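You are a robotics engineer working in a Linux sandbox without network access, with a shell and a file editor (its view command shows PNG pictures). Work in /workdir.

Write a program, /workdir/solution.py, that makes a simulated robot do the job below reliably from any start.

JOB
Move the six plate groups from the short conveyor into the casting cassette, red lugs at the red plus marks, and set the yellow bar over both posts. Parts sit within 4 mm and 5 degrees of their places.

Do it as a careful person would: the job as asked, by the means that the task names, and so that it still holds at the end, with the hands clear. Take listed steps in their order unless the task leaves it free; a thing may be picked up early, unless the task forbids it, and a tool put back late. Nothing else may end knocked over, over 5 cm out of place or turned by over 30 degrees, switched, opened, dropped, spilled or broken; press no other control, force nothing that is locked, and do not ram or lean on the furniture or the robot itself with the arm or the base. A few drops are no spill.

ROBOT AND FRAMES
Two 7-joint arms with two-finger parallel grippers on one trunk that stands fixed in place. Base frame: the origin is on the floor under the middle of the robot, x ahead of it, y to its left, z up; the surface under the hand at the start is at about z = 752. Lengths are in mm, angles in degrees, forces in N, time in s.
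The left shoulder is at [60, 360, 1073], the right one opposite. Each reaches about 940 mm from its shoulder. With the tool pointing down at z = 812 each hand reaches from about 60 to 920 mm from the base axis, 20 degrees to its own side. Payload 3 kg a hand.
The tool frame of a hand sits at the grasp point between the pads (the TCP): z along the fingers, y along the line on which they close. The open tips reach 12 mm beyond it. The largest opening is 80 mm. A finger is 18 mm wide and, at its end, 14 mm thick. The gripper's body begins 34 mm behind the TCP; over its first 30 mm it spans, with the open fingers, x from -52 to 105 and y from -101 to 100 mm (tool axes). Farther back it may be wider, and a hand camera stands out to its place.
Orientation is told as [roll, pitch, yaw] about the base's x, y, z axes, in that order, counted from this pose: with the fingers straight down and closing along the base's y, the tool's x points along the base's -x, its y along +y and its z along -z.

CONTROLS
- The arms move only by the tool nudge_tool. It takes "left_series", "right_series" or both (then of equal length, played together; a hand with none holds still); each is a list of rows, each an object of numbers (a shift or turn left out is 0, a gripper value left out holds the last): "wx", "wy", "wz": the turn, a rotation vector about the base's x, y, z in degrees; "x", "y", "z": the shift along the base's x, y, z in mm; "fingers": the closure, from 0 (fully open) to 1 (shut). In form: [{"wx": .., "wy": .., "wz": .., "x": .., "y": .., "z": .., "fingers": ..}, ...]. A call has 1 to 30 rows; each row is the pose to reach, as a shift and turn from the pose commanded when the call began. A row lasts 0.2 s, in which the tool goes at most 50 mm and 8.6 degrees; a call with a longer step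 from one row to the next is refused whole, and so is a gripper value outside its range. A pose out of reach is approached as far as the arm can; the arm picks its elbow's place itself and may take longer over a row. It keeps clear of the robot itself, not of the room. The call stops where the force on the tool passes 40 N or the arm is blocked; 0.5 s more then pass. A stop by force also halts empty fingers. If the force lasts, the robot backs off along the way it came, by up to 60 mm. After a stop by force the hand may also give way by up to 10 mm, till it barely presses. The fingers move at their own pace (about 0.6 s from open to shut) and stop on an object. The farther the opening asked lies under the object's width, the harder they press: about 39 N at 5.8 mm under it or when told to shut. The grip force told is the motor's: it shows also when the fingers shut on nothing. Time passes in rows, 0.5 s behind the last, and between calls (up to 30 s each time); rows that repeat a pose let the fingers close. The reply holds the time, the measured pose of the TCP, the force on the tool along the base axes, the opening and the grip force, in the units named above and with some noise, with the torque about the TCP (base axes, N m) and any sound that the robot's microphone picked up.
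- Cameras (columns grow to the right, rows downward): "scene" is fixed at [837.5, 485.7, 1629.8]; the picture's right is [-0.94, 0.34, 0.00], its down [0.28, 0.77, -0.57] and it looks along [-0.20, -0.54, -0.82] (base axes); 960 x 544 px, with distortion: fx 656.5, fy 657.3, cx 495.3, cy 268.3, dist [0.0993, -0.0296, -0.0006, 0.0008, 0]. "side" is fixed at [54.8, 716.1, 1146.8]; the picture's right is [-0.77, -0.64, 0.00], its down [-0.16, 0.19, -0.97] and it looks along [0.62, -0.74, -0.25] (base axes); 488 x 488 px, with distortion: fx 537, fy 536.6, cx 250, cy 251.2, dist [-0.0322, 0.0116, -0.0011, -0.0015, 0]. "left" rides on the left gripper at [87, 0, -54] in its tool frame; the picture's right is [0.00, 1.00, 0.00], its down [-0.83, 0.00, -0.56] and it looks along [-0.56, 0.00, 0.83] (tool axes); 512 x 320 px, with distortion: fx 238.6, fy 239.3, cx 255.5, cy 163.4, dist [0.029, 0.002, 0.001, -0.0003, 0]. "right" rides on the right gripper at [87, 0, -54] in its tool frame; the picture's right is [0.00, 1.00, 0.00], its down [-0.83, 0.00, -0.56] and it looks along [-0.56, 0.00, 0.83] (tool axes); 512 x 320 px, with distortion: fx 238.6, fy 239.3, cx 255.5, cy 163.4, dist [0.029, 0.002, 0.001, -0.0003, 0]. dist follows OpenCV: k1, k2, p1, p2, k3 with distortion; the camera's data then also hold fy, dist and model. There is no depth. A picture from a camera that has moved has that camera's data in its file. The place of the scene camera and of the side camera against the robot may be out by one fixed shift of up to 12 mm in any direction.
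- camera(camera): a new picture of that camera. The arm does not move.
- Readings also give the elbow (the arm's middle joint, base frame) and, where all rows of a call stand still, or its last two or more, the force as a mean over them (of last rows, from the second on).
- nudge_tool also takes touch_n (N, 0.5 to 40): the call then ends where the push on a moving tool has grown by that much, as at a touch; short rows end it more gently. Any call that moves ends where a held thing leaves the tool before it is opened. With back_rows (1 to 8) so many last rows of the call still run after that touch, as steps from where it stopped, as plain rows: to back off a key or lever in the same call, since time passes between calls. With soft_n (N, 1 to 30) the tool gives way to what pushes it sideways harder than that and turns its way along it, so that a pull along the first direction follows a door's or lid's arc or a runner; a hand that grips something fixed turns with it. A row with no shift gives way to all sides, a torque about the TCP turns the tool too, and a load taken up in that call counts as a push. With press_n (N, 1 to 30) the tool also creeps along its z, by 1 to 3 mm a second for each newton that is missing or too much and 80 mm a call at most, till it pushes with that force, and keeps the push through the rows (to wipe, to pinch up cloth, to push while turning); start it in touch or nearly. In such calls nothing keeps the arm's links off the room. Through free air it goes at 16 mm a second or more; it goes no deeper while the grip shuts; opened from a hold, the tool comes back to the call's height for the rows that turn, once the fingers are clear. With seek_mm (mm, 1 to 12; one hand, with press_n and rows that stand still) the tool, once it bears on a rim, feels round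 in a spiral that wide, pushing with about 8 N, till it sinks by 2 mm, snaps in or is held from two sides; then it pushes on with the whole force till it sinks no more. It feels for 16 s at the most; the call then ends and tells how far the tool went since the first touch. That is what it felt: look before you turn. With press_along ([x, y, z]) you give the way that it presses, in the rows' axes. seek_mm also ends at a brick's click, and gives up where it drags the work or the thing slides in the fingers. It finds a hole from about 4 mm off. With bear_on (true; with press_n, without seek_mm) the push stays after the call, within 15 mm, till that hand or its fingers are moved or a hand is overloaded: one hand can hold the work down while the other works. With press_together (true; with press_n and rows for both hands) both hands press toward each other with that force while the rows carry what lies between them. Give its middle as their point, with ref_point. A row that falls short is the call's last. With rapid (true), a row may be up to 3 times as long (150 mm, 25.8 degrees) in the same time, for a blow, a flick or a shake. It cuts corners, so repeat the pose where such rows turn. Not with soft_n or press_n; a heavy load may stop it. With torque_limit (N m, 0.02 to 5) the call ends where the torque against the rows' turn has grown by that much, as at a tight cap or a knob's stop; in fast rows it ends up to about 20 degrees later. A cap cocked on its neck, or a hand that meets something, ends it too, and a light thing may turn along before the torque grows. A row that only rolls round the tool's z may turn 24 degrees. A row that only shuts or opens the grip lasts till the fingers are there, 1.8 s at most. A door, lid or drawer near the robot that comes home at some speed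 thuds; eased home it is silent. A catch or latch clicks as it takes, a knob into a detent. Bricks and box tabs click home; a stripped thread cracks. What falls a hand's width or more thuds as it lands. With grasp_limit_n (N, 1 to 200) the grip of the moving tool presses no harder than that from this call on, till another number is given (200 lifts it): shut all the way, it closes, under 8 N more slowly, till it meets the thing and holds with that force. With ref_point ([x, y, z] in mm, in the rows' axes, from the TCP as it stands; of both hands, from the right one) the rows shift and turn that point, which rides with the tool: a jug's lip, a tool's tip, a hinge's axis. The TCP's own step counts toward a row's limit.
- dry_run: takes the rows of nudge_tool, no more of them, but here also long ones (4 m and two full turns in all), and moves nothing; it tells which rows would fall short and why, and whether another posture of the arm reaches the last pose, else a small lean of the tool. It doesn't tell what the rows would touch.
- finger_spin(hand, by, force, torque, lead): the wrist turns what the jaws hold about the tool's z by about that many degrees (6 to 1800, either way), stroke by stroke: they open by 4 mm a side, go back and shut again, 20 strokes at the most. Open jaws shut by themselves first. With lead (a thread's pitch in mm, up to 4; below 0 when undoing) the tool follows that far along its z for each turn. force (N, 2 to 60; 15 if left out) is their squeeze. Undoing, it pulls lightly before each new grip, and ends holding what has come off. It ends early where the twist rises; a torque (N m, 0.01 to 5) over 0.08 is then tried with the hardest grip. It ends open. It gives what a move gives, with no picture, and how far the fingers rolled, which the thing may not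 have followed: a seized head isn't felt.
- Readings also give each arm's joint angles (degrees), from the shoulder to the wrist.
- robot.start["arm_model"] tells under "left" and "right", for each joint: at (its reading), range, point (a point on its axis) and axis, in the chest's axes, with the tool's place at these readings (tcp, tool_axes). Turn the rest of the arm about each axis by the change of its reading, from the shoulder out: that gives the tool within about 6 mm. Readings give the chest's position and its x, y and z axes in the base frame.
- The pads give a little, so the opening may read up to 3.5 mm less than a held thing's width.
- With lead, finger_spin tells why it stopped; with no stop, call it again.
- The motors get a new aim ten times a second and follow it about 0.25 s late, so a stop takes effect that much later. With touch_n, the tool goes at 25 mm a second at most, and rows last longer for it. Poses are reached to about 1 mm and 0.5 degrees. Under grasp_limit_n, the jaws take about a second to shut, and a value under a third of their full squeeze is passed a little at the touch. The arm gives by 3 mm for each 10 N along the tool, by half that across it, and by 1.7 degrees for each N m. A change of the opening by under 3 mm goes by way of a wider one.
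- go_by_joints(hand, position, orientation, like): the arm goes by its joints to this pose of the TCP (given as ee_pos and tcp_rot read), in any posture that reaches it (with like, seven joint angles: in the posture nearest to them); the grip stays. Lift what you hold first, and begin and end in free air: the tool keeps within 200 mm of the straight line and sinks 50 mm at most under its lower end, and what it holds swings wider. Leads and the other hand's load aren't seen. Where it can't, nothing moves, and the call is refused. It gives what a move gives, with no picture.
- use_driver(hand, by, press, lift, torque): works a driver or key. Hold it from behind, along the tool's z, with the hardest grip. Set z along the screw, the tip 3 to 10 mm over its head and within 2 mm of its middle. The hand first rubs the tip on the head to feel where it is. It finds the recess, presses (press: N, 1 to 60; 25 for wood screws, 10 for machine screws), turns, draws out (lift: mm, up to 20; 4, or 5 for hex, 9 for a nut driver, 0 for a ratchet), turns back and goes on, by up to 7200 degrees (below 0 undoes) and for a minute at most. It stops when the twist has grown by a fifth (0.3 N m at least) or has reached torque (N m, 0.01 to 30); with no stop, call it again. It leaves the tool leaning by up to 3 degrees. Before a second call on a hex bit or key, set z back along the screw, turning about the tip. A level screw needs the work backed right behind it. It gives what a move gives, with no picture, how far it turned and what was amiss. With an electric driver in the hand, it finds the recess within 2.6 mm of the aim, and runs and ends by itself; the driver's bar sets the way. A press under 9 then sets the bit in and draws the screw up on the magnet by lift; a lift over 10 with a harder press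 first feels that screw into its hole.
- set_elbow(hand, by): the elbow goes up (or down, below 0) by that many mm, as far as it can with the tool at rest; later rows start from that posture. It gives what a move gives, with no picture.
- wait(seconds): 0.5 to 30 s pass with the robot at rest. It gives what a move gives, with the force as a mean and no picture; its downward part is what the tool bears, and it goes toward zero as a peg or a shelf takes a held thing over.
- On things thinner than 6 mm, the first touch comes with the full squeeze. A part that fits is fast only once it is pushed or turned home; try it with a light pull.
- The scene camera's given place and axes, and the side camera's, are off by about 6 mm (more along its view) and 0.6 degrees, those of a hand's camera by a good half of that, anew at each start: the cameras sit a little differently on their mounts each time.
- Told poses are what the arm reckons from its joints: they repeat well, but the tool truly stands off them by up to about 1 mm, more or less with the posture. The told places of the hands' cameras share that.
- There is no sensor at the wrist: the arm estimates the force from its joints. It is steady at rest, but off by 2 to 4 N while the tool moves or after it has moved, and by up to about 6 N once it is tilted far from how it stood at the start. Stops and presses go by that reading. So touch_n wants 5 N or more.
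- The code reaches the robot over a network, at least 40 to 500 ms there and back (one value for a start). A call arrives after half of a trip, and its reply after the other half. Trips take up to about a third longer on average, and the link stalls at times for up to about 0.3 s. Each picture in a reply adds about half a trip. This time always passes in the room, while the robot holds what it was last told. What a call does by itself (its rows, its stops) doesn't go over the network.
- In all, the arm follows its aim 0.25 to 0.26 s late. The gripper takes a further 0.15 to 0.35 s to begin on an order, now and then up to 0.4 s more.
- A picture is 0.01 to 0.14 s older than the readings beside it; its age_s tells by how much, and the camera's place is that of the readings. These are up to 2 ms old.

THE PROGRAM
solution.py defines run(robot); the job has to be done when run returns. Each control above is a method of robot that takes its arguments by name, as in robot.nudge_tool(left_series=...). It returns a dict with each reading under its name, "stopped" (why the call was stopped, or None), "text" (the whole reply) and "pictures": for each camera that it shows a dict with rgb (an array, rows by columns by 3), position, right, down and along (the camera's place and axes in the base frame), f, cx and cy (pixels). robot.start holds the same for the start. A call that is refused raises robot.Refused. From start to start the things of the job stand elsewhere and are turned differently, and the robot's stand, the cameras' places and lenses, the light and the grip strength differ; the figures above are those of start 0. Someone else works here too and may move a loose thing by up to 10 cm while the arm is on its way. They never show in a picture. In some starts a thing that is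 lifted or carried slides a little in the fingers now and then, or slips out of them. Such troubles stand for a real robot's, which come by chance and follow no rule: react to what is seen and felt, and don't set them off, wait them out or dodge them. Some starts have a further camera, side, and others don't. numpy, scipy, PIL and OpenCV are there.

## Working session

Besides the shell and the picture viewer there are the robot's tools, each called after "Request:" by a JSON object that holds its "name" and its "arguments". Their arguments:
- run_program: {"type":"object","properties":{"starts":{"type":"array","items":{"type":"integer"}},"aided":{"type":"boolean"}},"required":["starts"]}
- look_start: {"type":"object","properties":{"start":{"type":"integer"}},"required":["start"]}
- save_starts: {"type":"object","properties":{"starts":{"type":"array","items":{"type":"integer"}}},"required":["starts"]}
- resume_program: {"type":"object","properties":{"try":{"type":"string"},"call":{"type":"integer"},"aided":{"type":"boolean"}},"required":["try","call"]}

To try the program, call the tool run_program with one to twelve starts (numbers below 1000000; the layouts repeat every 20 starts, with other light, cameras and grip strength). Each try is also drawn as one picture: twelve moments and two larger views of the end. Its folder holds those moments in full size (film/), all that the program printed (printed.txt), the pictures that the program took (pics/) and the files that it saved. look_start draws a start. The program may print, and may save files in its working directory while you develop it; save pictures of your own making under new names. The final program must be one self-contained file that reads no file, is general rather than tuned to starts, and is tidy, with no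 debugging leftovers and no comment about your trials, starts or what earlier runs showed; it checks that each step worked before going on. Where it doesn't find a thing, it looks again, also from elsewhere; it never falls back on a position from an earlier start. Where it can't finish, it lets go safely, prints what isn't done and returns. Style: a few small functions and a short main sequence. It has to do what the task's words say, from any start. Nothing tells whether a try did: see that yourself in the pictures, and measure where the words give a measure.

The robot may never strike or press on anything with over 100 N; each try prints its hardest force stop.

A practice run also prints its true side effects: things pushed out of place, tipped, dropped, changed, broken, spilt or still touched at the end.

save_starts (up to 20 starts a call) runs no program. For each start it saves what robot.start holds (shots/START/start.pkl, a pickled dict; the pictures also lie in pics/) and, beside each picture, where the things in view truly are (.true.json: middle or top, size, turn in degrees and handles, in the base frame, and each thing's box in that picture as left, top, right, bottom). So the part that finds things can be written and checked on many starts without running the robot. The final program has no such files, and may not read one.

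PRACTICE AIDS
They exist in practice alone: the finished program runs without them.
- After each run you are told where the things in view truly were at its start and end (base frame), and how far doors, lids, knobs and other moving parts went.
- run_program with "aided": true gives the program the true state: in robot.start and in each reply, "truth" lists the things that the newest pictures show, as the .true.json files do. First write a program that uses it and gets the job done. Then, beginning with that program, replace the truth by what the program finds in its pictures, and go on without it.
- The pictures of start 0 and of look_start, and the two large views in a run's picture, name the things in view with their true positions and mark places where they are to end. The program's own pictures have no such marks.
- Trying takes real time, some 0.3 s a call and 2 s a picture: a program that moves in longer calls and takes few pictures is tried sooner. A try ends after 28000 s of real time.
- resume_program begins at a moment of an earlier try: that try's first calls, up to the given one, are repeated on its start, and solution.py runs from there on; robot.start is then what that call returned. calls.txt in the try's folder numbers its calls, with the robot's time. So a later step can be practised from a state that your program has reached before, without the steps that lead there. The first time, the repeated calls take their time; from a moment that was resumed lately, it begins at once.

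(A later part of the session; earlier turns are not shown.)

View /workdir/runs/009_start0/film.png

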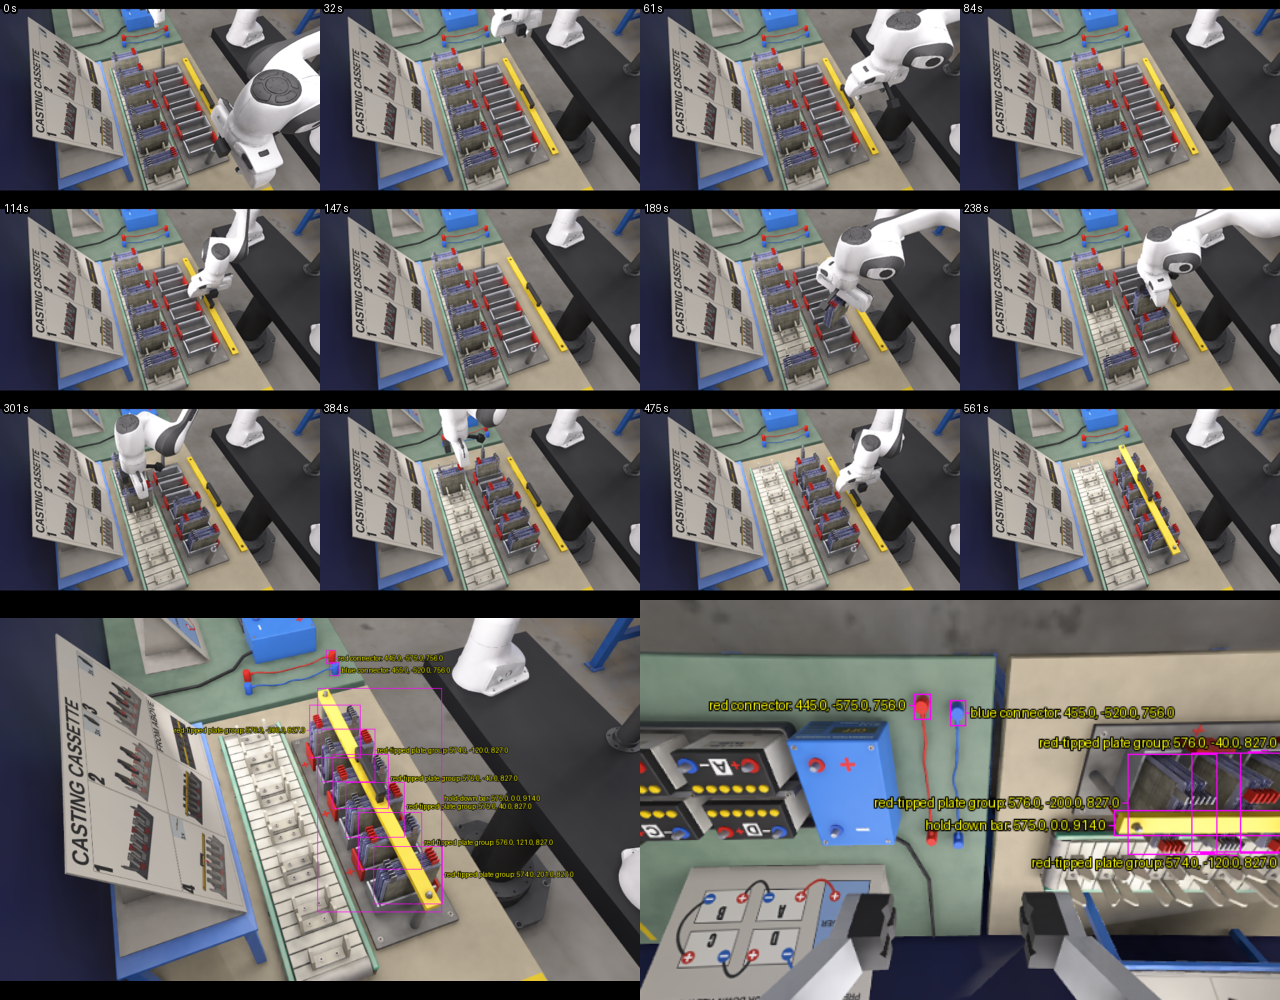

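```bash
cd /workdir; cut -c1-260 runs/009_start0/trace.txt | head -130
```

```text
4.1 #1 locate_cassette right n17 [400.5, -520.2, 1180.5] [0.0, 0.0, 0.0] F [0.2, 0.3, 0.2] gap 79.9 0.0  
      truth ('red-', (765.0, 250.0, 873.0), 0.0, 0)
      truth ('red-', (765.0, 150.0, 873.0), 0.0, 0)
      truth ('red-', (765.0, 50.0, 873.0), 0.0, 0)
      truth ('red-', (762.0, -49.0, 873.0), 1.0, 0)
      truth ('red-', (765.0, -150.0, 873.0), 0.0, 0)
      truth ('red-', (765.0, -250.0, 873.0), 0.0, 0)
      truth ('hold', (440.0, -13.0, 766.0), -92.0, 0)
8.2 #2 locate_cassette left n16 [450.2, 170.0, 1251.9] [0.1, 11.9, 0.1] F [-1.7, 2.0, -1.4] gap 79.9 0.1  
8.2 #3 picture 0 locate_cassette
13.3 #4 locate_cassette left n18 [399.6, 519.8, 1180.0] [0.0, 0.2, -0.2] F [-0.3, 1.8, -1.1] gap 79.9 0.0  
17.8 #5 locate_cassette right n18 [449.6, -169.6, 1251.0] [0.0, 11.8, -0.1] F [-0.9, 0.1, 0.7] gap 79.9 0.0  
17.8 #6 picture 1 locate_cassette
22.3 #7 locate_cassette right n14 [508.5, -59.9, 1072.7] [0.0, 20.3, 0.1] F [0.9, 1.6, -0.7] gap 79.9 0.0  
22.3 #8 picture 2 locate_cassette
26.2 #9 locate_cassette right n12 [492.5, -59.7, 1001.7] [0.1, -0.1, -0.1] F [1.1, -0.2, 1.3] gap 79.9 0.1  
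26.2 #10 picture 3 locate_cassette
31.8 #11 locate_cassette right n21 [478.4, -150.4, 1032.4] [-0.2, 0.0, 89.8] F [1.3, 0.3, -0.8] gap 79.9 0.1  
31.8 #12 picture 4 locate_cassette
37.6 #13 locate_cassette right n21 [642.4, -60.1, 1011.7] [0.2, 0.0, -179.5] F [0.7, -0.2, 1.1] gap 79.9 0.1  
37.6 #14 picture 5 locate_cassette
45.0 #15 locate_cassette right n30 [400.2, -520.1, 1180.1] [0.1, -0.2, 0.1] F [0.9, 1.6, -0.1] gap 79.9 0.1  
46.2 #16 locate_cassette right n2 [400.3, -520.1, 1180.0] [0.0, -0.2, 0.1] F [0.6, 1.4, 0.0] gap 79.9 0.2  
51.1 #17 locate_cassette left n20 [508.3, 60.1, 1072.1] [0.1, 19.8, 0.3] F [-1.4, 2.3, -0.3] gap 79.9 0.2  
51.1 #18 picture 6 locate_cassette
55.0 #19 locate_cassette left n12 [492.9, 59.9, 1002.5] [-0.2, 0.1, -0.5] F [-0.3, 3.0, -0.2] gap 79.9 0.1  
55.0 #20 picture 7 locate_cassette
60.6 #21 locate_cassette left n21 [477.9, 150.3, 1031.7] [0.3, -0.2, -89.8] F [-1.0, 0.6, -1.3] gap 79.9 0.1  
60.6 #22 picture 8 locate_cassette
66.3 #23 locate_cassette left n21 [643.2, 59.6, 1011.6] [-0.2, 0.2, -179.7] F [-0.4, 0.8, -2.3] gap 79.9 0.1  
66.3 #24 picture 9 locate_cassette
   cal [574.87, 0.27, 752.07, 0.0, 0.0, -0.07] [[0.17, 0.26, -0.2, -0.18, -0.15, -0.06], [1.18, 0.03, -0.53, -0.06, 0.0, 0.72]]
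74.0 #25 make_room left n30 [645.4, 170.4, 1152.6] [0.0, -0.2, -0.3] F [-0.7, 0.8, -0.8] gap 79.9 0.0  
75.3 #26 make_room left n2 [645.4, 170.3, 1152.6] [0.0, -0.2, -0.3] F [-1.0, 1.0, -0.5] gap 79.9 0.1  
75.3 #27 picture 10 make_room
79.1 #28 make_room left n12 [554.5, 160.1, 1251.9] [0.2, 13.9, -0.2] F [-0.3, 2.4, -1.8] gap 79.9 0.0  
79.1 #29 picture 11 make_room
84.2 #30 make_room left n18 [400.2, 520.1, 1179.9] [-0.2, 0.4, 0.0] F [-0.9, 1.5, -0.1] gap 79.9 0.0  
88.9 #31 make_room right n19 [645.0, -169.5, 1152.0] [-0.1, 0.0, -0.2] F [0.6, 1.7, 1.1] gap 79.9 0.0  
88.9 #32 picture 12 make_room
93.0 #33 make_room right n13 [554.1, -160.0, 1252.1] [0.1, 14.1, -0.1] F [1.6, -0.1, 0.5] gap 79.9 0.1  
93.0 #34 picture 13 make_room
   fit make_room/find_bar/fit yellow 0.96 centre [439.7, -11.9, 766.9] [-0.7, 0.0, 88.4] moved [-0.1, -1.2, 0.9, -0.7, 0.0, 0.4]
   fit make_room/find_bar/fit yellow 0.96 centre [439.7, -11.9, 766.9] [-0.7, 0.0, 88.4] moved [-4.4, 6.7, -74.1, -0.7, 0.0, 0.4]
   fit make_room/find_bar/fit yellow 0.96 centre [439.8, -11.9, 766.9] [-0.7, 0.0, 88.4] moved [23.4, 11.6, -155.1, -0.7, 0.0, 0.4]
97.4 #35 make_room/look_at_bar right n4 [554.1, -160.0, 1252.1] [0.1, 14.1, -0.1] F [1.3, 0.3, 0.1] gap 43.9 0.1  
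101.3 #36 make_room/look_at_bar right n15 [459.9, -12.1, 1081.0] [-0.2, 19.9, -0.1] F [1.7, 0.8, -0.1] gap 43.9 0.0  
101.3 #37 picture 14 make_room/look_at_bar
   fit make_room/look_at_bar/fit yellow 0.95 centre [440.0, -12.4, 766.8] [-0.9, 0.0, 88.4] moved [-0.5, -0.3, -0.2, -0.2, 0.0, -0.0]
107.8 #38 make_room/shift_bar/grip_bar right n24 [440.4, -11.7, 915.3] [-0.1, 0.3, 88.3] F [0.6, -0.5, 1.5] gap 43.9 0.0  
107.8 #39 picture 15 make_room/shift_bar/grip_bar
   fit make_room/shift_bar/grip_bar/fit yellow 0.93 centre [440.2, -12.5, 766.8] [0.0, 0.0, 88.3] moved [-0.1, 0.2, 0.0, 0.0, 0.0, -0.1]
111.0 #40 make_room/shift_bar/grip_bar right n9 [440.2, -12.9, 814.3] [0.3, 0.0, 88.4] F [0.8, 0.0, 1.1] gap 43.9 0.2  
113.7 #41 make_room/shift_bar/grip_bar right n9 [440.6, -12.4, 785.3] [-0.1, 0.1, 88.3] F [-0.4, 1.1, 0.7] gap 43.9 0.0  
116.1 #42 make_room/shift_bar/grip_bar right n4 [440.7, -12.3, 785.5] [-0.1, 0.1, 88.4] F [0.1, 0.8, 1.0] gap 17.8 39.1  
      truth ('hold', (441.0, -13.0, 766.0), -91.0, 0)
118.9 #43 make_room/shift_bar right n10 [406.5, -12.3, 790.2] [0.2, -0.1, 90.0] F [1.8, -0.3, -4.1] gap 17.8 39.1  
      truth ('hold', (406.0, -13.0, 771.0), -90.0, 0)
120.8 #44 make_room/shift_bar right n6 [406.0, -12.2, 785.3] [-0.1, 0.1, 90.0] F [1.3, 1.5, -2.1] gap 17.8 38.9 stopped in row 5 (right hand): the force on the tool changed by as much as was asked; the commanded  
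      truth ('hold', (406.0, -13.0, 766.0), -90.0, 0)
122.7 #45 make_room/shift_bar/release_bar right n4 [406.0, -12.1, 785.3] [-0.2, 0.1, 90.0] F [1.3, 0.5, 0.2] gap 43.9 0.0  
125.8 #46 make_room/shift_bar/release_bar right n11 [405.6, -12.8, 1002.5] [-0.3, 0.0, 90.0] F [0.4, 0.3, 0.6] gap 43.9 0.0  
127.4 #47 make_room/look_at_bar right n4 [405.6, -12.9, 1002.3] [-0.2, 0.0, 90.0] F [0.2, 0.5, 0.5] gap 43.9 0.0  
132.9 #48 make_room/look_at_bar right n23 [426.2, -12.3, 1080.1] [-0.3, 19.9, -0.1] F [0.1, 0.2, -0.2] gap 43.9 0.1  
132.9 #49 picture 16 make_room/look_at_bar
   fit make_room/look_at_bar/fit yellow 0.95 centre [405.6, -12.2, 766.9] [-0.8, -0.0, 89.9] moved [0.2, -0.1, 0.1, -0.8, -0.0, -0.1]
137.7 #50 load_groups right n16 [643.8, -169.7, 1152.6] [0.1, -0.1, -0.2] F [-0.4, 0.9, -0.5] gap 43.9 0.1  
137.7 #51 picture 17 load_groups
141.7 #52 load_groups right n12 [555.3, -159.6, 1252.1] [0.1, 14.3, 0.2] F [0.6, 1.2, 0.6] gap 43.9 0.0  
141.7 #53 picture 18 load_groups
146.9 #54 load_groups right n18 [400.2, -519.8, 1179.9] [0.2, 0.0, 0.0] F [0.6, 0.4, 0.2] gap 43.9 0.1  
151.6 #55 load_groups left n19 [645.1, 170.3, 1151.9] [-0.2, 0.1, 0.1] F [-0.1, 1.8, 0.2] gap 79.9 0.0  
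151.6 #56 picture 19 load_groups
155.7 #57 load_groups left n13 [554.9, 160.7, 1252.4] [0.1, 13.8, -0.2] F [-0.8, 2.5, -0.6] gap 79.9 0.0  
155.7 #58 picture 20 load_groups
   fit load_groups/sits_in/fit red 0.49 centre [572.3, -195.2, 839.5] [0.0, 0.0, -178.7] moved [2.3, -4.5, 11.9, 0.0, 0.0, 1.4]
   fit load_groups/sits_in/fit red 0.35 centre [576.6, -120.8, 814.8] [0.0, 0.0, 7.3] moved [1.9, -1.0, -12.7, 0.0, 0.0, 7.3]
   fit load_groups/sits_in/fit red 0.41 centre [569.9, -46.7, 809.6] [0.0, 0.0, 173.9] moved [5.0, 7.0, -18.0, 0.0, 0.0, -6.0]
   fit load_groups/sits_in/fit red 0.38 centre [581.0, 52.2, 798.4] [0.0, 0.0, 2.6] moved [6.1, 11.9, -29.1, 0.0, 0.0, 2.7]
   fit load_groups/sits_in/fit red 0.50 centre [576.7, 125.8, 815.8] [0.0, 0.0, -179.5] moved [-1.7, -5.5, -11.8, 0.0, 0.0, 0.5]
   fit load_groups/sits_in/fit red 0.36 centre [575.7, 203.1, 838.5] [0.0, 0.0, -0.3] moved [0.6, 2.8, 10.9, 0.0, 0.0, -0.3]
   fit load_groups/find_groups/fit red 0.74 centre [548.3, -32.3, 905.2] [-0.1, -4.1, -7.7] moved [7.2, 17.3, 16.8, -0.1, -4.1, 17.3]
   fit load_groups/find_groups/fit red 0.45 centre [536.0, 57.6, 883.4] [0.3, -0.8, -33.0] moved [-14.1, 26.4, -5.1, 0.3, -0.8, 32.0]
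   fit load_groups/find_groups/fit red 0.66 centre [550.6, -122.3, 740.1] [-1.7, 0.2, -5.3] moved [-1.8, 17.4, -40.5, -1.7, 0.2, 39.7]
   fit load_groups/find_groups/fit red 0.73 centre [543.3, 40.0, 731.2] [0.1, 6.4, 1.4] moved [-17.4, 5.8, -48.9, 0.1, 6.4, 6.4]
   fit load_groups/find_groups/fit red 0.75 centre [566.4, 191.8, 743.5] [-0.7, -10.6, -3.3] moved [20.5, 33.5, -35.8, -0.7, -10.6, 16.7]
   fit load_groups/find_groups/fit red 0.34 centre [556.1, -79.0, 889.0] [-1.1, 8.2, -179.6] moved [-14.6, -21.4, 7.2, -1.1, 8.2, -19.6]
   fit load_groups/find_groups/fit red 0.66 centre [597.6, -194.9, 731.5] [0.0, 3.1, 178.9] moved [-21.5, 17.2, -49.0, 0.0, 3.1, 3.9]
   fit load_groups/find_groups/fit red 0.65 centre [607.9, -41.2, 720.5] [-0.1, 9.2, -178.1] moved [-33.7, 4.0, -59.1, -0.1, 9.2, -3.1]
   fit load_groups/find_groups/fit red 0.65 centre [601.1, 119.2, 729.1] [-0.4, 5.2, 179.9] moved [-24.2, -15.0, -51.2, -0.4, 5.2, -10.1]
   fit load_groups/find_groups/fit red 0.98 centre [777.9, 50.0, 886.4] [-0.1, -12.3, 0.3] moved [38.1, 1.9, -0.5, -0.1, -12.3, 0.3]
   fit load_groups/find_groups/fit red 0.94 centre [781.3, 247.7, 888.7] [-0.1, -15.2, -1.9] moved [40.9, 2.9, 8.8, -0.1, -15.2, -1.9]
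   fit load_groups/find_groups/fit red 0.97 centre [778.1, -247.4, 883.1] [0.2, -11.9, 2.3] moved [30.1, 13.3, 8.2, 0.2, -11.9, 2.3]
   fit load_groups/find_groups/fit red 0.98 centre [772.0, -49.8, 883.7] [-0.5, -9.8, 0.2] moved [21.7, -4.8, 14.3, -0.5, -9.8, 5.2]
   fit load_groups/find_groups/fit red 0.91 centre [771.9, -149.4, 880.6] [0.2, -6.8, -0.5] moved [13.3, -0.4, 10.6, 0.2, -6.8, 4.5]
   fit load_groups/find_groups/fit red 0.89 centre [777.3, 150.6, 885.5] [-0.3, -11.5, 1.3] moved [16.2, -2.8, 28.5, -0.3, -11.5, -3.7]
   fit load_groups/find_groups/fit red 0.96 centre [695.3, -252.1, 864.8] [0.9, 12.3, -177.7] moved [-4.8, 3.2, 32.0, 0.9, 12.3, 37.3]
   fit load_groups/find_groups/fit red 0.59 centre [851.5, -4.1, 781.5] [-0.0, -18.5, 0.1] moved [51.6, -4.2, 4.8, -0.0, -18.5, 0.1]
   fit load_groups/find_groups/fit red 0.54 centre [824.7, -139.2, 772.5] [0.1, 0.0, 1.6] moved [-2.3, -7.7, -8.0, 0.1, 0.0, 6.6]
   fit load_groups/find_groups/fit red 0.55 centre [843.5, 138.3, 781.6] [0.0, -11.3, -1.8] moved [30.8, 3.4, 2.5, 0.0, -11.3, -6.8]
165.6 #59 load_groups/move_group/pick_group left n4 [554.9, 160.8, 1252.3] [0.1, 13.8, -0.2] F [-0.9, 1.9, 0.3] gap 60.1 0.0  
169.8 #60 load_groups/move_group/pick_group left n16 [720.2, 149.3, 1002.1] [0.1, 0.1, 1.0] F [-0.6, 1.6, -0.7] gap 60.1 0.0  
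169.8 #61 picture 21 load_groups/move_group/pick_group
   fit load_groups/move_group/pick_group/fit red 0.94 centre [773.9, 148.8, 878.8] [-0.1, -6.8, -0.4] moved [18.1, -2.5, 3.7, -0.1, -6.8, -1.7]
172.5 #62 load_groups/move_group/pick_group left n6 [765.7, 148.7, 958.8] [0.1, -0.1, 0.0] F [-1.1, 3.3, -0.9] gap 60.1 0.1  
175.6 #63 load_groups/move_group/pick_group left n11 [766.0, 149.0, 921.3] [0.1, -0.1, -0.5] F [-1.3, 1.7, 0.5] gap 60.1 0.1  
177.8 #64 load_groups/move_group/pick_group left n4 [765.8, 149.2, 920.4] [-0.2, 0.1, -0.5] F [-3.7, 4.0, 2.5] gap 38.0 39.0  
   route [[191, 149, 122, 0], [95, 149, 122, 0], [65, 120, 122, -20], [0, 120, 122, -20], [0, 120, 122, -150], [0, 120, 122, -180]]
181.9 #65 load_groups/move_group left n16 [671.0, 149.3, 997.2] [-0.2, 0.1, -0.5] F [0.9, 1.3, -11.4] gap 38.0 38.5  
      truth ('red-', (670.0, 150.0, 950.0), 0.0, 0)
188.8 #66 load_groups/move_group left n30 [574.7, 120.7, 997.4] [0.3, -0.2, -152.6] F [-1.3, 2.7, -12.7] gap 38.0 39.3  
      truth ('red-', (575.0, 121.0, 950.0), -152.0, 1)
190.9 #67 load_groups/move_group left n6 [575.0, 120.5, 997.5] [0.4, -0.4, -179.9] F [0.1, 1.4, -12.0] gap 38.0 39.3  
      truth ('red-', (576.0, 121.0, 951.0), -180.0, 1)
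190.9 #68 picture 22 load_groups/move_group/seat_group/group_in_hand
   fit load_groups/move_group/seat_group/group_in_hand/fit red 0.97 centre [575.0, 120.1, 951.3] [0.3, -0.8, -179.6] moved [0.1, -0.0, 1.3, -0.0, -0.4, 0.3]
193.8 #69 load_groups/move_group/seat_group left n6 [574.2, 119.8, 938.3] [0.1, 0.1, 179.6] F [0.4, 3.5, -11.7] gap 38.0 38.6  
      truth ('red-', (575.0, 120.0, 891.0), 180.0, 0)
198.0 #70 load_groups/move_group/seat_group left n17 [574.1, 120.7, 874.5] [-0.2, 0.2, 180.0] F [-0.9, 0.7, -9.3] gap 38.0 39.1 stopped in row 16 (left hand): the force on the tool changed by as much as was asked; the commanded  
      truth ('red-', (575.0, 121.0, 828.0), -180.0, 0)
200.1 #71 load_groups/move_group/seat_group left n4 [573.7, 120.8, 874.4] [-0.2, 0.2, 180.0] F [-1.7, 2.2, -0.9] gap 52.1 0.0  
      truth ('red-', (576.0, 121.0, 827.0), -180.0, 0)
202.6 #72 load_groups/move_group/seat_group left n8 [573.9, 120.3, 1002.3] [-0.2, 0.2, 180.0] F [-1.5, 2.0, -1.2] gap 52.1 0.1  
202.6 #73 picture 23 load_groups/move_group/seat_group
   fit load_groups/move_group/seat_group/sits_in/fit red 0.95 centre [576.0, 120.6, 827.7] [0.0, 0.0, -179.7] moved [-1.0, -0.4, 0.2, 0.0, 0.0, 0.3]
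205.3 #74 load_groups/move_group/pick_group left n4 [573.9, 120.3, 1002.1] [-0.2, 0.2, 180.0] F [-0.9, 1.8, -0.7] gap 60.1 0.1  
212.2 #75 load_groups/move_group/pick_group left n30 [707.2, 49.8, 1002.1] [-0.3, -12.3, 0.1] F [0.7, 1.3, -0.2] gap 60.1 0.0  
214.0 #76 load_groups/move_group/pick_group left n4 [707.0, 49.7, 1000.0] [-0.3, -12.3, 0.0] F [0.6, 1.5, 0.0] gap 60.1 0.0  
214.0 #77 picture 24 load_groups/move_group/pick_group
   fit load_groups/move_group/pick_group/fit red 0.95 centre [769.3, 49.4, 876.0] [0.2, -2.7, -0.1] moved [-23.3, -0.1, -7.2, 0.2, 9.6, -0.4]
```

```bash
cd /workdir && sed -n '131,400p' runs/009_start0/trace.txt | grep -v "find_groups" | sed 's/load_groups\///; s/move_group\///; s/the force on the tool changed.*/TOUCH/' | cut -c1-200
```

```text
217.8 #78 pick_group left n11 [720.9, 49.7, 1000.6] [0.2, 0.0, 0.0] F [-0.8, 1.3, 0.3] gap 60.1 0.1  
217.8 #79 picture 25 pick_group
   fit pick_group/fit red 0.96 centre [768.8, 50.7, 875.6] [1.0, -2.6, 0.2] moved [6.1, 3.0, 1.8, 1.0, -2.6, 0.3]
220.8 #80 pick_group left n6 [765.9, 49.5, 959.3] [0.2, 0.0, 0.4] F [-1.8, 2.5, -1.1] gap 60.1 0.1  
223.8 #81 pick_group left n11 [765.7, 49.0, 921.1] [0.1, 0.0, 0.0] F [-0.7, 1.1, 1.6] gap 60.1 0.0  
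226.1 #82 pick_group left n4 [765.7, 49.3, 921.3] [0.1, 0.0, 0.0] F [-1.4, 2.2, 1.1] gap 38.0 39.1  
   route [[191, 49, 122, 0], [95, 49, 122, 0], [65, 40, 122, -20], [0, 40, 122, -20], [0, 40, 122, -20], [0, 40, 122, 0]]
230.2 #83 move_group left n16 [670.5, 49.5, 996.2] [-0.1, 0.0, 0.0] F [-0.6, 1.2, -12.8] gap 38.0 38.3  
      truth ('red-', (670.0, 50.0, 949.0), 0.0, 0)
235.1 #84 move_group left n19 [575.1, 40.3, 997.4] [0.0, 0.0, 0.1] F [-0.2, 1.5, -12.5] gap 38.0 38.9  
      truth ('red-', (574.0, 41.0, 950.0), 0.0, 0)
235.1 #85 picture 26 seat_group/group_in_hand
   fit seat_group/group_in_hand/fit red 0.90 centre [576.2, 40.1, 950.3] [-0.0, -0.6, 0.1] moved [1.9, -0.2, 0.4, -0.0, -0.6, 0.0]
237.9 #86 seat_group left n6 [573.7, 40.8, 939.0] [-0.1, 0.0, -0.3] F [-0.3, 2.9, -11.9] gap 38.0 39.7  
      truth ('red-', (573.0, 41.0, 891.0), 0.0, 0)
242.2 #87 seat_group left n17 [574.9, 39.7, 875.2] [0.1, -0.1, 0.2] F [-0.9, 0.8, -11.9] gap 38.0 39.1 stopped in row 17 (left hand): TOUCH
      truth ('red-', (574.0, 40.0, 828.0), 0.0, 0)
244.2 #88 seat_group left n4 [575.1, 39.6, 875.2] [0.1, 0.0, 0.2] F [-0.8, 2.9, -1.1] gap 52.1 0.0  
      truth ('red-', (575.0, 40.0, 827.0), 0.0, 0)
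246.6 #89 seat_group left n8 [575.5, 39.2, 1001.7] [0.1, -0.1, 0.2] F [-0.5, 2.8, -2.2] gap 52.1 0.1  
246.6 #90 picture 27 seat_group
   fit seat_group/sits_in/fit red 0.94 centre [575.4, 39.6, 827.0] [0.0, 0.0, -0.0] moved [0.5, -0.7, -0.5, 0.0, 0.0, 0.0]
249.0 #91 pick_group left n4 [575.4, 39.1, 1001.5] [0.1, 0.0, 0.2] F [-0.6, 3.6, -2.7] gap 60.1 0.2  
253.0 #92 pick_group left n15 [704.5, 251.0, 999.6] [0.0, -15.3, -2.0] F [-0.2, 1.2, 0.4] gap 60.1 0.0  
253.0 #93 picture 28 pick_group
   fit pick_group/fit red 0.94 centre [769.8, 249.4, 876.6] [-0.2, -3.4, 0.1] moved [-29.7, 1.3, -7.0, 0.4, 11.8, 2.0]
257.1 #94 pick_group left n12 [720.8, 249.3, 1000.7] [-0.3, 0.0, 0.0] F [-1.0, 1.5, 0.2] gap 60.1 0.1  
257.1 #95 picture 29 pick_group
   fit pick_group/fit red 0.94 centre [774.3, 249.2, 879.6] [0.1, -7.4, -0.4] moved [18.1, -0.3, 6.3, 0.1, -7.4, -0.5]
260.0 #96 pick_group left n6 [763.2, 249.3, 964.2] [0.1, -7.0, 0.0] F [-0.8, 2.7, -0.1] gap 60.1 0.1  
262.8 #97 pick_group left n10 [767.6, 248.7, 932.5] [0.1, -7.8, -0.5] F [-2.1, 0.8, 0.2] gap 60.1 0.1  
265.0 #98 pick_group left n4 [767.7, 249.1, 932.7] [0.1, -7.8, -0.4] F [0.3, 2.7, 0.8] gap 38.0 38.9  
      truth ('red-', (765.0, 250.0, 874.0), 0.0, 0)
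   route [[193, 249, 122, 0], [95, 249, 122, 0], [65, 200, 122, 20], [0, 200, 122, 20], [0, 200, 122, 20], [0, 200, 122, 0]]
268.9 #99 move_group left n15 [670.2, 249.0, 1002.7] [0.0, -0.1, -0.5] F [0.4, 0.7, -11.3] gap 38.0 39.4  
      truth ('red-', (660.0, 250.0, 944.0), 0.0, 7)
273.6 #100 move_group left n19 [574.6, 200.2, 1003.3] [0.1, 0.1, 0.1] F [-0.1, 2.0, -13.2] gap 38.0 38.8  
      truth ('red-', (564.0, 200.0, 945.0), 0.0, 7)
273.6 #101 picture 30 seat_group/group_in_hand
      truth ('red-', (564.0, 201.0, 945.0), 0.0, 7)
   fit seat_group/group_in_hand/fit red 0.90 centre [566.4, 199.8, 945.7] [0.1, 6.8, 0.2] moved [-16.9, -0.5, -3.6, -0.0, 6.7, 0.1]
276.5 #102 seat_group left n6 [576.8, 200.4, 950.0] [0.2, -6.4, -0.4] F [-0.1, 2.0, -11.9] gap 38.0 39.5  
      truth ('red-', (573.0, 201.0, 891.0), 0.0, 1)
280.6 #103 seat_group left n17 [576.5, 200.6, 886.6] [0.0, -7.0, -0.3] F [-2.0, 2.2, -9.6] gap 38.0 39.2 stopped in row 16 (left hand): TOUCH
      truth ('red-', (574.0, 201.0, 828.0), 0.0, 0)
282.6 #104 seat_group left n4 [576.2, 200.5, 886.6] [0.0, -7.0, -0.3] F [0.2, 3.0, 1.2] gap 51.8 0.1  
      truth ('red-', (574.0, 201.0, 827.0), 0.0, 0)
284.9 #105 seat_group left n7 [575.6, 200.1, 1002.5] [0.0, -7.1, 0.2] F [-0.2, 2.4, -1.6] gap 51.8 0.0  
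284.9 #106 picture 31 seat_group
   fit seat_group/sits_in/fit red 0.94 centre [574.9, 200.6, 826.7] [0.0, 0.0, -0.1] moved [-0.2, 0.3, -0.9, 0.0, 0.0, -0.1]
290.2 #107 move_group left n19 [400.1, 520.0, 1180.1] [-0.1, 0.0, -0.3] F [-0.5, 1.5, -0.1] gap 51.8 0.0  
292.2 #108 pick_group right n4 [400.1, -519.9, 1179.9] [0.2, 0.0, 0.0] F [-0.4, 1.1, 0.0] gap 60.1 0.1  
297.8 #109 pick_group right n23 [716.2, -49.7, 1001.6] [0.3, 0.0, -0.1] F [0.1, 1.7, -0.1] gap 60.1 0.1  
297.8 #110 picture 32 pick_group
   fit pick_group/fit red 0.98 centre [764.5, -47.6, 873.9] [0.3, -1.4, 1.4] moved [5.3, 2.1, -1.5, 0.3, -1.4, 1.2]
300.6 #111 pick_group right n6 [762.3, -47.7, 958.1] [-0.3, -0.1, 1.6] F [-0.3, 1.0, 0.4] gap 60.1 0.1  
303.7 #112 pick_group right n11 [763.0, -47.9, 921.0] [-0.1, 0.3, 1.6] F [-0.3, 1.6, 0.1] gap 60.1 0.1  
305.8 #113 pick_group right n4 [763.1, -48.2, 921.1] [0.0, 0.3, 1.6] F [0.0, -0.6, -0.1] gap 38.0 39.1  
      truth ('red-', (762.0, -49.0, 874.0), 1.0, 0)
   route [[188, -48, 122, 2], [95, -48, 122, 2], [65, -44, 122, 22], [0, -55, 122, 22], [0, -55, 122, 150], [0, -40, 122, -180]]
309.9 #114 move_group right n16 [670.3, -47.7, 996.2] [0.1, -0.1, 1.6] F [0.1, 1.8, -11.3] gap 38.0 38.6  
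      truth ('red-', (669.0, -48.0, 949.0), 1.0, 0)
316.8 #115 move_group right n30 [574.7, -53.8, 997.1] [0.2, -0.3, 152.3] F [-0.7, 0.1, -12.0] gap 38.0 39.2  
      truth ('red-', (576.0, -55.0, 950.0), 152.0, 1)
318.9 #116 move_group right n6 [574.6, -40.0, 997.1] [-0.1, -0.4, 179.5] F [0.0, 1.3, -12.6] gap 38.0 39.3  
      truth ('red-', (576.0, -40.0, 949.0), 179.0, 1)
318.9 #117 picture 33 seat_group/group_in_hand
      truth ('red-', (576.0, -40.0, 950.0), 179.0, 1)
   fit seat_group/group_in_hand/fit red 0.96 centre [574.6, -40.0, 949.6] [-0.1, -0.9, 179.3] moved [0.3, 0.1, 0.0, -0.0, -0.5, -0.2]
321.7 #118 seat_group right n6 [574.2, -39.7, 939.6] [0.3, 0.3, -179.7] F [-0.4, 1.4, -10.2] gap 38.0 39.1  
      truth ('red-', (576.0, -40.0, 892.0), -180.0, 0)
325.9 #119 seat_group right n17 [573.9, -39.5, 875.2] [0.0, 0.3, 179.7] F [0.5, 1.1, -11.3] gap 38.0 39.1 stopped in row 17 (right hand): TOUCH
      truth ('red-', (576.0, -40.0, 828.0), 180.0, 0)
327.8 #120 seat_group right n4 [573.8, -39.3, 875.2] [0.0, 0.3, 179.7] F [0.8, 0.9, -0.2] gap 52.1 0.0  
      truth ('red-', (576.0, -40.0, 827.0), 180.0, 0)
330.3 #121 seat_group right n8 [573.7, -39.4, 1001.9] [0.0, 0.3, 179.7] F [-0.5, 1.1, -1.4] gap 52.1 0.2  
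330.3 #122 picture 34 seat_group
   fit seat_group/sits_in/fit red 0.98 centre [575.0, -39.1, 826.4] [0.0, 0.0, 179.6] moved [-0.2, -0.6, -1.1, 0.0, 0.0, -0.3]
333.4 #123 pick_group right n4 [573.7, -39.3, 1001.8] [0.0, 0.3, 179.7] F [0.0, 1.0, -1.3] gap 60.1 0.1  
340.3 #124 pick_group right n30 [720.0, -249.7, 1000.6] [0.1, -0.2, 2.3] F [-0.8, 1.4, 0.0] gap 60.1 0.1  
341.6 #125 pick_group right n2 [720.1, -249.9, 999.5] [0.1, -0.2, 2.4] F [-0.6, 1.1, 0.7] gap 60.1 0.1  
341.6 #126 picture 35 pick_group
   fit pick_group/fit red 0.98 centre [767.4, -249.3, 873.6] [0.0, -1.1, -0.2] moved [3.6, -1.3, 0.8, 0.0, -1.1, -2.5]
344.5 #127 pick_group right n6 [766.1, -249.0, 958.0] [-0.3, 0.3, -0.3] F [0.3, 0.8, 0.2] gap 60.1 0.0  
347.4 #128 pick_group right n10 [766.4, -249.6, 926.4] [0.2, 0.2, -0.3] F [0.6, 1.8, 1.2] gap 60.1 0.1  
349.4 #129 pick_group right n4 [766.4, -249.7, 926.6] [0.2, 0.2, -0.3] F [0.4, 2.0, 1.6] gap 38.0 38.9  
   route [[192, -250, 122, 0], [95, -250, 122, 0], [65, -200, 122, 20], [0, -185, 122, 20], [0, -185, 122, 150], [0, -200, 122, -180]]
353.7 #130 move_group right n16 [669.7, -249.9, 1002.9] [0.0, -0.1, -0.3] F [-1.3, 2.1, -10.7] gap 38.0 38.6  
      truth ('red-', (669.0, -250.0, 950.0), 0.0, 0)
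360.6 #131 move_group right n30 [574.8, -185.9, 1003.7] [-0.1, -0.4, 152.1] F [0.7, 1.6, -10.9] gap 38.0 39.3  
      truth ('red-', (576.0, -186.0, 950.0), 152.0, 1)
362.7 #132 move_group right n6 [574.5, -199.8, 1002.9] [-0.2, -0.3, 179.8] F [-0.2, 0.6, -11.9] gap 38.0 39.1  
      truth ('red-', (575.0, -200.0, 950.0), 180.0, 1)
362.7 #133 picture 36 seat_group/group_in_hand
   fit seat_group/group_in_hand/fit red 0.98 centre [574.9, -199.4, 949.1] [-0.2, -0.3, 179.6] moved [-0.6, -0.2, -0.3, -0.0, -0.0, -0.2]
365.4 #134 seat_group right n6 [573.9, -199.3, 945.6] [0.0, 0.2, -179.8] F [-0.2, 0.6, -11.0] gap 38.0 38.5  
      truth ('red-', (575.0, -200.0, 892.0), -180.0, 0)
369.6 #135 seat_group right n17 [574.1, -200.1, 880.9] [0.0, 0.1, 179.8] F [0.6, 1.2, -11.2] gap 38.0 38.4 stopped in row 17 (right hand): TOUCH
      truth ('red-', (576.0, -200.0, 828.0), 180.0, 0)
371.5 #136 seat_group right n4 [574.5, -200.0, 880.7] [0.0, 0.1, 179.8] F [0.1, 0.5, 1.1] gap 52.1 0.0  
      truth ('red-', (576.0, -200.0, 827.0), 180.0, 0)
374.1 #137 seat_group right n8 [574.4, -199.9, 1001.8] [0.0, 0.1, 179.8] F [-0.3, 2.3, -0.3] gap 52.1 0.1  
374.1 #138 picture 37 seat_group
   fit seat_group/sits_in/fit red 0.98 centre [575.7, -199.8, 826.2] [0.0, 0.0, 179.6] moved [-1.0, 0.1, -1.3, 0.0, 0.0, -0.3]
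376.7 #139 pick_group right n4 [574.5, -199.9, 1001.8] [0.0, 0.1, 179.8] F [-0.7, 2.2, 0.4] gap 60.1 0.1  
383.6 #140 pick_group right n30 [719.3, -149.8, 1002.0] [0.0, 0.2, -0.6] F [-0.5, 1.3, 0.5] gap 60.1 0.0  
384.9 #141 pick_group right n2 [719.3, -149.7, 1002.1] [0.0, 0.2, -0.6] F [-0.5, 1.3, 0.4] gap 60.1 0.1  
384.9 #142 picture 38 pick_group
   fit pick_group/fit red 0.98 centre [767.4, -148.6, 873.5] [0.5, -1.0, 0.2] moved [4.5, 1.7, -1.6, 0.5, -1.0, 0.6]
387.6 #143 pick_group right n6 [766.0, -148.6, 958.1] [0.2, -0.1, 0.5] F [0.3, 1.5, -0.2] gap 60.1 0.1  
390.7 #144 pick_group right n11 [766.1, -149.3, 920.0] [-0.1, 0.0, 0.1] F [-1.0, 1.2, 0.5] gap 60.1 0.0  
392.8 #145 pick_group right n4 [766.1, -149.6, 920.1] [0.0, 0.0, 0.1] F [0.0, 1.1, 0.9] gap 38.0 38.7  
   route [[191, -150, 122, 0], [95, -150, 122, 0], [65, -135, 122, -20], [0, -120, 122, -20], [0, -120, 122, -20], [0, -120, 122, 0]]
396.9 #146 move_group right n16 [670.1, -149.1, 996.2] [0.0, 0.0, 0.1] F [0.7, 1.0, -11.0] gap 38.0 38.7  
      truth ('red-', (669.0, -149.0, 950.0), 0.0, 0)
401.6 #147 move_group right n19 [574.2, -119.9, 996.9] [-0.1, 0.4, -0.1] F [0.1, 1.9, -13.2] gap 38.0 38.3  
      truth ('red-', (573.0, -120.0, 950.0), 0.0, 0)
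401.6 #148 picture 39 seat_group/group_in_hand
      truth ('red-', (573.0, -120.0, 951.0), 0.0, 0)
   fit seat_group/group_in_hand/fit red 0.89 centre [575.5, -119.8, 951.1] [-0.2, -0.7, -0.5] moved [3.0, 0.1, 1.7, -0.1, -1.1, -0.4]
404.4 #149 seat_group right n6 [574.8, -119.5, 939.3] [-0.3, -0.1, -0.3] F [1.1, 2.1, -11.3] gap 38.0 38.6  
      truth ('red-', (574.0, -120.0, 893.0), 0.0, 0)
408.8 #150 seat_group right n18 [574.6, -119.9, 874.2] [0.1, -0.2, -0.3] F [0.4, 1.8, -11.2] gap 38.0 39.6 stopped in row 17 (right hand): TOUCH
      truth ('red-', (574.0, -120.0, 828.0), 0.0, 0)
410.8 #151 seat_group right n4 [574.6, -119.9, 874.2] [0.1, -0.2, -0.3] F [0.5, 0.6, 0.6] gap 52.1 0.1  
      truth ('red-', (574.0, -120.0, 827.0), 0.0, 0)
413.3 #152 seat_group right n8 [574.3, -119.7, 1002.5] [0.1, -0.2, -0.3] F [0.2, 2.0, 0.1] gap 52.1 0.0  
413.3 #153 picture 40 seat_group
   fit seat_group/sits_in/fit red 0.98 centre [574.5, -119.0, 826.2] [0.0, 0.0, -0.5] moved [-0.2, 0.7, -1.3, 0.0, 0.0, -0.4]
417.4 #154 load_groups right n13 [619.0, -199.9, 1151.8] [0.1, -0.3, 0.3] F [0.2, 1.5, -0.4] gap 52.1 0.1  
417.4 #155 picture 41 load_groups
421.2 #156 load_groups right n12 [530.0, -189.6, 1252.1] [0.0, 14.3, -0.1] F [1.0, 1.7, -0.3] gap 52.1 0.1  
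421.2 #157 picture 42 load_groups
426.2 #158 load_groups right n18 [400.2, -519.6, 1179.9] [0.1, 0.3, 0.0] F [0.6, 2.1, 1.3] gap 52.1 0.1  
430.7 #159 load_groups left n18 [620.3, 200.2, 1151.5] [-0.1, 0.0, -0.3] F [-0.5, 2.2, 0.9] gap 51.8 0.0  
430.7 #160 picture 43 load_groups
434.8 #161 load_groups left n13 [530.1, 190.7, 1252.6] [0.4, 14.0, 0.1] F [-0.1, 1.4, 0.2] gap 51.8 0.0  
434.8 #162 picture 44 load_groups
   fit sits_in/fit red 0.86 centre [575.6, -198.9, 828.5] [0.0, 0.0, 179.4] moved [-0.9, -0.8, 0.9, 0.0, 0.0, -0.5]
   fit sits_in/fit red 0.96 centre [573.9, -118.8, 829.1] [0.0, 0.0, -0.6] moved [-0.8, 0.9, 1.5, 0.0, 0.0, -0.5]
   fit sits_in/fit red 0.98 centre [575.8, -38.7, 829.2] [0.0, 0.0, 179.5] moved [-0.9, -1.1, 1.7, 0.0, 0.0, -0.4]
   fit sits_in/fit red 0.98 centre [574.7, 40.8, 829.8] [0.0, 0.0, 0.7] moved [-0.2, 0.5, 2.2, 0.0, 0.0, 0.8]
   fit sits_in/fit red 0.96 centre [575.6, 119.7, 830.4] [0.0, 0.0, -178.1] moved [-0.6, 0.5, 2.8, 0.0, 0.0, 1.9]
   fit sits_in/fit red 0.86 centre [573.9, 201.0, 828.7] [0.0, 0.0, 0.2] moved [-1.2, 0.7, 1.1, 0.0, 0.0, 0.3]
439.6 #163 set_bar left n13 [645.1, 169.6, 1151.4] [-0.2, 0.2, -0.2] F [-0.9, 0.2, 1.1] gap 51.8 0.1  
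439.6 #164 picture 45 set_bar
443.7 #165 set_bar left n13 [555.1, 160.7, 1252.9] [-0.2, 13.8, 0.3] F [0.0, 3.2, -0.8] gap 51.8 0.0  
443.7 #166 picture 46 set_bar
448.7 #167 set_bar left n18 [400.0, 519.7, 1179.8] [0.3, 0.1, -0.3] F [-0.7, 1.9, -0.5] gap 51.8 0.1  
453.4 #168 set_bar right n19 [644.5, -170.4, 1152.1] [-0.1, -0.1, -0.1] F [0.0, 0.0, 0.2] gap 52.1 0.1  
453.4 #169 picture 47 set_bar
457.2 #170 set_bar right n12 [554.7, -159.7, 1252.2] [0.0, 13.6, -0.3] F [-0.7, 1.6, 0.6] gap 52.1 0.1  
457.2 #171 picture 48 set_bar
   fit set_bar/find_bar/fit yellow 0.96 centre [405.8, -12.0, 767.2] [0.3, -0.0, 89.9] moved [-0.2, 1.2, 1.1, 0.3, -0.0, -0.1]
   fit set_bar/find_bar/fit yellow 0.96 centre [405.8, -12.0, 767.2] [0.3, -0.0, 89.9] moved [-4.3, 9.2, -73.9, 0.3, -0.0, -0.1]
   fit set_bar/find_bar/fit yellow 0.97 centre [405.8, -11.9, 767.2] [0.3, 0.0, 89.9] moved [23.8, 21.2, -154.9, 0.3, 0.0, -0.1]
461.6 #172 set_bar/look_at_bar right n4 [554.8, -159.7, 1252.2] [0.0, 13.6, -0.3] F [-0.6, 1.3, 0.6] gap 43.9 0.3  
465.5 #173 set_bar/look_at_bar right n15 [425.6, -11.6, 1080.9] [0.1, 20.4, 0.1] F [0.0, 1.4, 0.2] gap 43.9 0.1  
465.5 #174 picture 49 set_bar/look_at_bar
   fit set_bar/look_at_bar/fit yellow 0.94 centre [405.7, -12.0, 767.1] [-0.9, 0.0, 89.9] moved [-0.1, -0.4, -0.1, -1.2, 0.0, -0.0]
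472.0 #175 set_bar/grip_bar right n24 [406.2, -12.6, 915.7] [-0.2, -0.2, 90.1] F [-0.6, 0.8, 2.6] gap 43.9 0.1  
472.0 #176 picture 50 set_bar/grip_bar
   fit set_bar/grip_bar/fit yellow 0.92 centre [405.9, -12.2, 767.1] [0.0, 0.0, 89.8] moved [-0.1, 0.2, 0.0, 0.0, 0.0, -0.1]
475.2 #177 set_bar/grip_bar right n9 [406.5, -11.7, 814.5] [-0.1, -0.1, 90.0] F [-0.3, 1.1, 1.0] gap 43.9 0.0  
477.9 #178 set_bar/grip_bar right n9 [405.7, -12.4, 785.7] [-0.1, -0.1, 90.1] F [0.1, 2.5, -0.2] gap 43.9 0.1  
480.0 #179 set_bar/grip_bar right n4 [405.7, -12.5, 785.7] [0.1, 0.3, 89.8] F [-0.7, 1.7, 0.4] gap 17.8 39.0  
485.7 #180 set_bar right n24 [575.1, 0.6, 972.4] [0.0, -0.4, 89.8] F [0.2, 1.1, -2.3] gap 17.8 38.8  
      truth ('hold', (575.0, 0.0, 952.0), -90.0, 1)
485.7 #181 picture 51 set_bar/thread_bar
   fit set_bar/thread_bar/fit yellow 0.94 centre [574.5, 1.7, 952.4] [0.0, -0.4, 89.8] moved [0.9, 0.6, -2.0, -0.0, 0.0, -0.0]
487.9 #182 set_bar/thread_bar right n4 [574.9, 0.0, 969.5] [0.2, 0.1, 89.8] F [-0.1, 1.6, -3.7] gap 17.8 39.4  
      truth ('hold', (575.0, -1.0, 950.0), -90.0, 0)
491.0 #183 set_bar/thread_bar right n12 [574.7, 0.8, 933.6] [0.0, 0.2, 89.9] F [0.3, 2.2, -1.6] gap 17.8 38.9 stopped in row 11 (right hand): TOUCH
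      truth ('hold', (575.0, 0.0, 914.0), -90.0, 0)
493.1 #184 set_bar/thread_bar/release_bar right n4 [575.0, 0.8, 933.6] [0.0, 0.2, 90.1] F [1.2, 1.4, 0.9] gap 43.9 0.1  
495.4 #185 set_bar/thread_bar/release_bar right n7 [574.6, 0.2, 1033.6] [0.0, 0.2, 90.1] F [-0.3, 2.2, 0.1] gap 43.9 0.1  
500.5 #186 set_bar right n21 [619.7, -199.6, 1151.5] [0.1, -0.3, 0.1] F [0.6, 2.8, -1.1] gap 43.9 0.0  
500.5 #187 picture 52 set_bar
504.5 #188 set_bar right n13 [529.3, -189.5, 1252.9] [-0.2, 14.3, -0.1] F [0.2, 0.8, -0.3] gap 43.9 0.0  
504.5 #189 picture 53 set_bar
509.5 #190 set_bar right n18 [400.2, -519.8, 1179.2] [-0.1, 0.2, 0.0] F [0.2, 3.0, 1.6] gap 43.9 0.1  
514.0 #191 set_bar left n18 [620.1, 199.7, 1151.7] [0.3, 0.1, -0.3] F [-0.5, 3.5, 0.4] gap 51.8 0.1  
514.0 #192 picture 54 set_bar
518.1 #193 set_bar left n13 [529.8, 190.6, 1252.5] [-0.4, 13.9, 0.1] F [0.9, 1.4, 0.3] gap 51.8 0.1  
518.1 #194 picture 55 set_bar
   fit set_bar/find_bar/fit yellow 0.95 centre [817.2, 454.3, 747.8] [54.3, 1.5, 179.2] moved [14.7, -15.9, -7.4, 54.3, 1.5, 3.2]
   fit set_bar/find_bar/fit yellow 0.95 centre [575.5, -0.0, 914.5] [-0.3, -0.3, 90.1] moved [-12.2, 11.2, 73.4, -0.3, -0.3, 0.1]
   fit set_bar/find_bar/fit yellow 0.95 centre [575.5, -0.0, 914.5] [-0.3, -0.3, 90.1] moved [-0.2, -0.7, -7.5, -0.3, -0.3, 0.1]
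523.5 #195 set_bar/look_at_bar left n4 [529.8, 190.6, 1252.5] [-0.4, 13.9, 0.1] F [0.8, 1.0, 0.4] gap 43.9 0.1  
527.6 #196 set_bar/look_at_bar left n19 [743.5, 361.8, 1126.1] [-0.1, 17.9, 0.0] F [-0.2, 2.9, -0.8] gap 43.9 0.1  {'left hand out of reach, approa': 'row 12 (row 12: the arm is stretched; short by 44
529.2 #197  left n3 [743.6, 361.6, 1126.0] [-0.1, 17.9, -0.1] F [0.0, 2.4, -0.7] gap 43.9 0.2  
530.8 #198  left n4 [743.6, 361.6, 1126.0] [-0.1, 17.9, -0.1] F [-0.2, 2.3, -1.2] gap 43.9 0.1  
534.7 #199 set_bar left n14 [595.2, 230.0, 1152.4] [0.1, 0.0, 0.3] F [-0.5, 2.0, 0.5] gap 43.9 0.1  
534.7 #200 picture 56 set_bar
538.5 #201 set_bar left n12 [505.0, 220.2, 1252.0] [0.0, 13.9, 0.0] F [0.3, 1.8, -1.7] gap 43.9 0.0  
538.5 #202 picture 57 set_bar
543.4 #203 set_bar left n17 [399.7, 519.8, 1180.3] [-0.1, 0.0, -0.3] F [-0.3, 1.1, -0.3] gap 43.9 0.1  
547.7 #204 set_bar right n17 [594.0, -230.3, 1152.4] [0.2, -0.4, -0.1] F [0.3, 2.5, 1.1] gap 43.9 0.0  
547.7 #205 picture 58 set_bar
551.5 #206 set_bar right n12 [505.3, -218.8, 1252.4] [-0.2, 14.0, -0.3] F [-0.2, 1.4, 0.3] gap 43.9 0.0  
551.5 #207 picture 59 set_bar
   fit set_bar/find_bar/fit yellow 0.75 centre [576.2, 24.8, 911.2] [-1.4, -1.0, 90.3] moved [-127.0, 38.1, 145.2, -1.4, -1.0, 0.3]
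   fit set_bar/find_bar/fit yellow 0.95 centre [575.2, 0.0, 914.9] [-0.8, -0.7, 90.2] moved [-12.0, 19.3, 73.8, -0.8, -0.7, 0.2]
   fit set_bar/find_bar/fit yellow 0.95 centre [575.3, -0.1, 914.8] [-0.7, -0.7, 90.2] moved [-0.0, -4.7, -7.3, -0.7, -0.7, 0.2]
   fit set_bar/sits_in/fit red 0.88 centre [575.6, -198.6, 828.4] [0.0, 0.0, 178.9] moved [-0.9, -1.1, 0.8, 0.0, 0.0, -1.0]
   fit set_bar/sits_in/fit red 0.98 centre [573.8, -118.9, 829.2] [0.0, 0.0, -0.4] moved [-0.9, 0.9, 1.6, 0.0, 0.0, -0.3]
   fit set_bar/sits_in/fit red 0.98 centre [575.8, -38.5, 829.0] [0.0, 0.0, 179.1] moved [-1.0, -1.2, 1.4, 0.0, 0.0, -0.8]
   fit set_bar/sits_in/fit red 0.99 centre [574.9, 40.7, 829.3] [0.0, 0.0, 0.5] moved [-0.1, 0.4, 1.7, 0.0, 0.0, 0.6]
   fit set_bar/sits_in/fit red 0.95 centre [575.5, 119.3, 829.6] [0.0, 0.0, -177.5] moved [-0.5, 0.9, 2.0, 0.0, 0.0, 2.6]
   fit set_bar/sits_in/fit red 0.90 centre [574.2, 200.9, 828.8] [0.0, 0.0, 0.5] moved [-0.9, 0.7, 1.3, 0.0, 0.0, 0.6]
561.0 #208  right n17 [400.0, -520.7, 1180.1] [0.2, 0.4, 0.2] F [1.1, 1.7, 0.8] gap 43.9 0.0  
```

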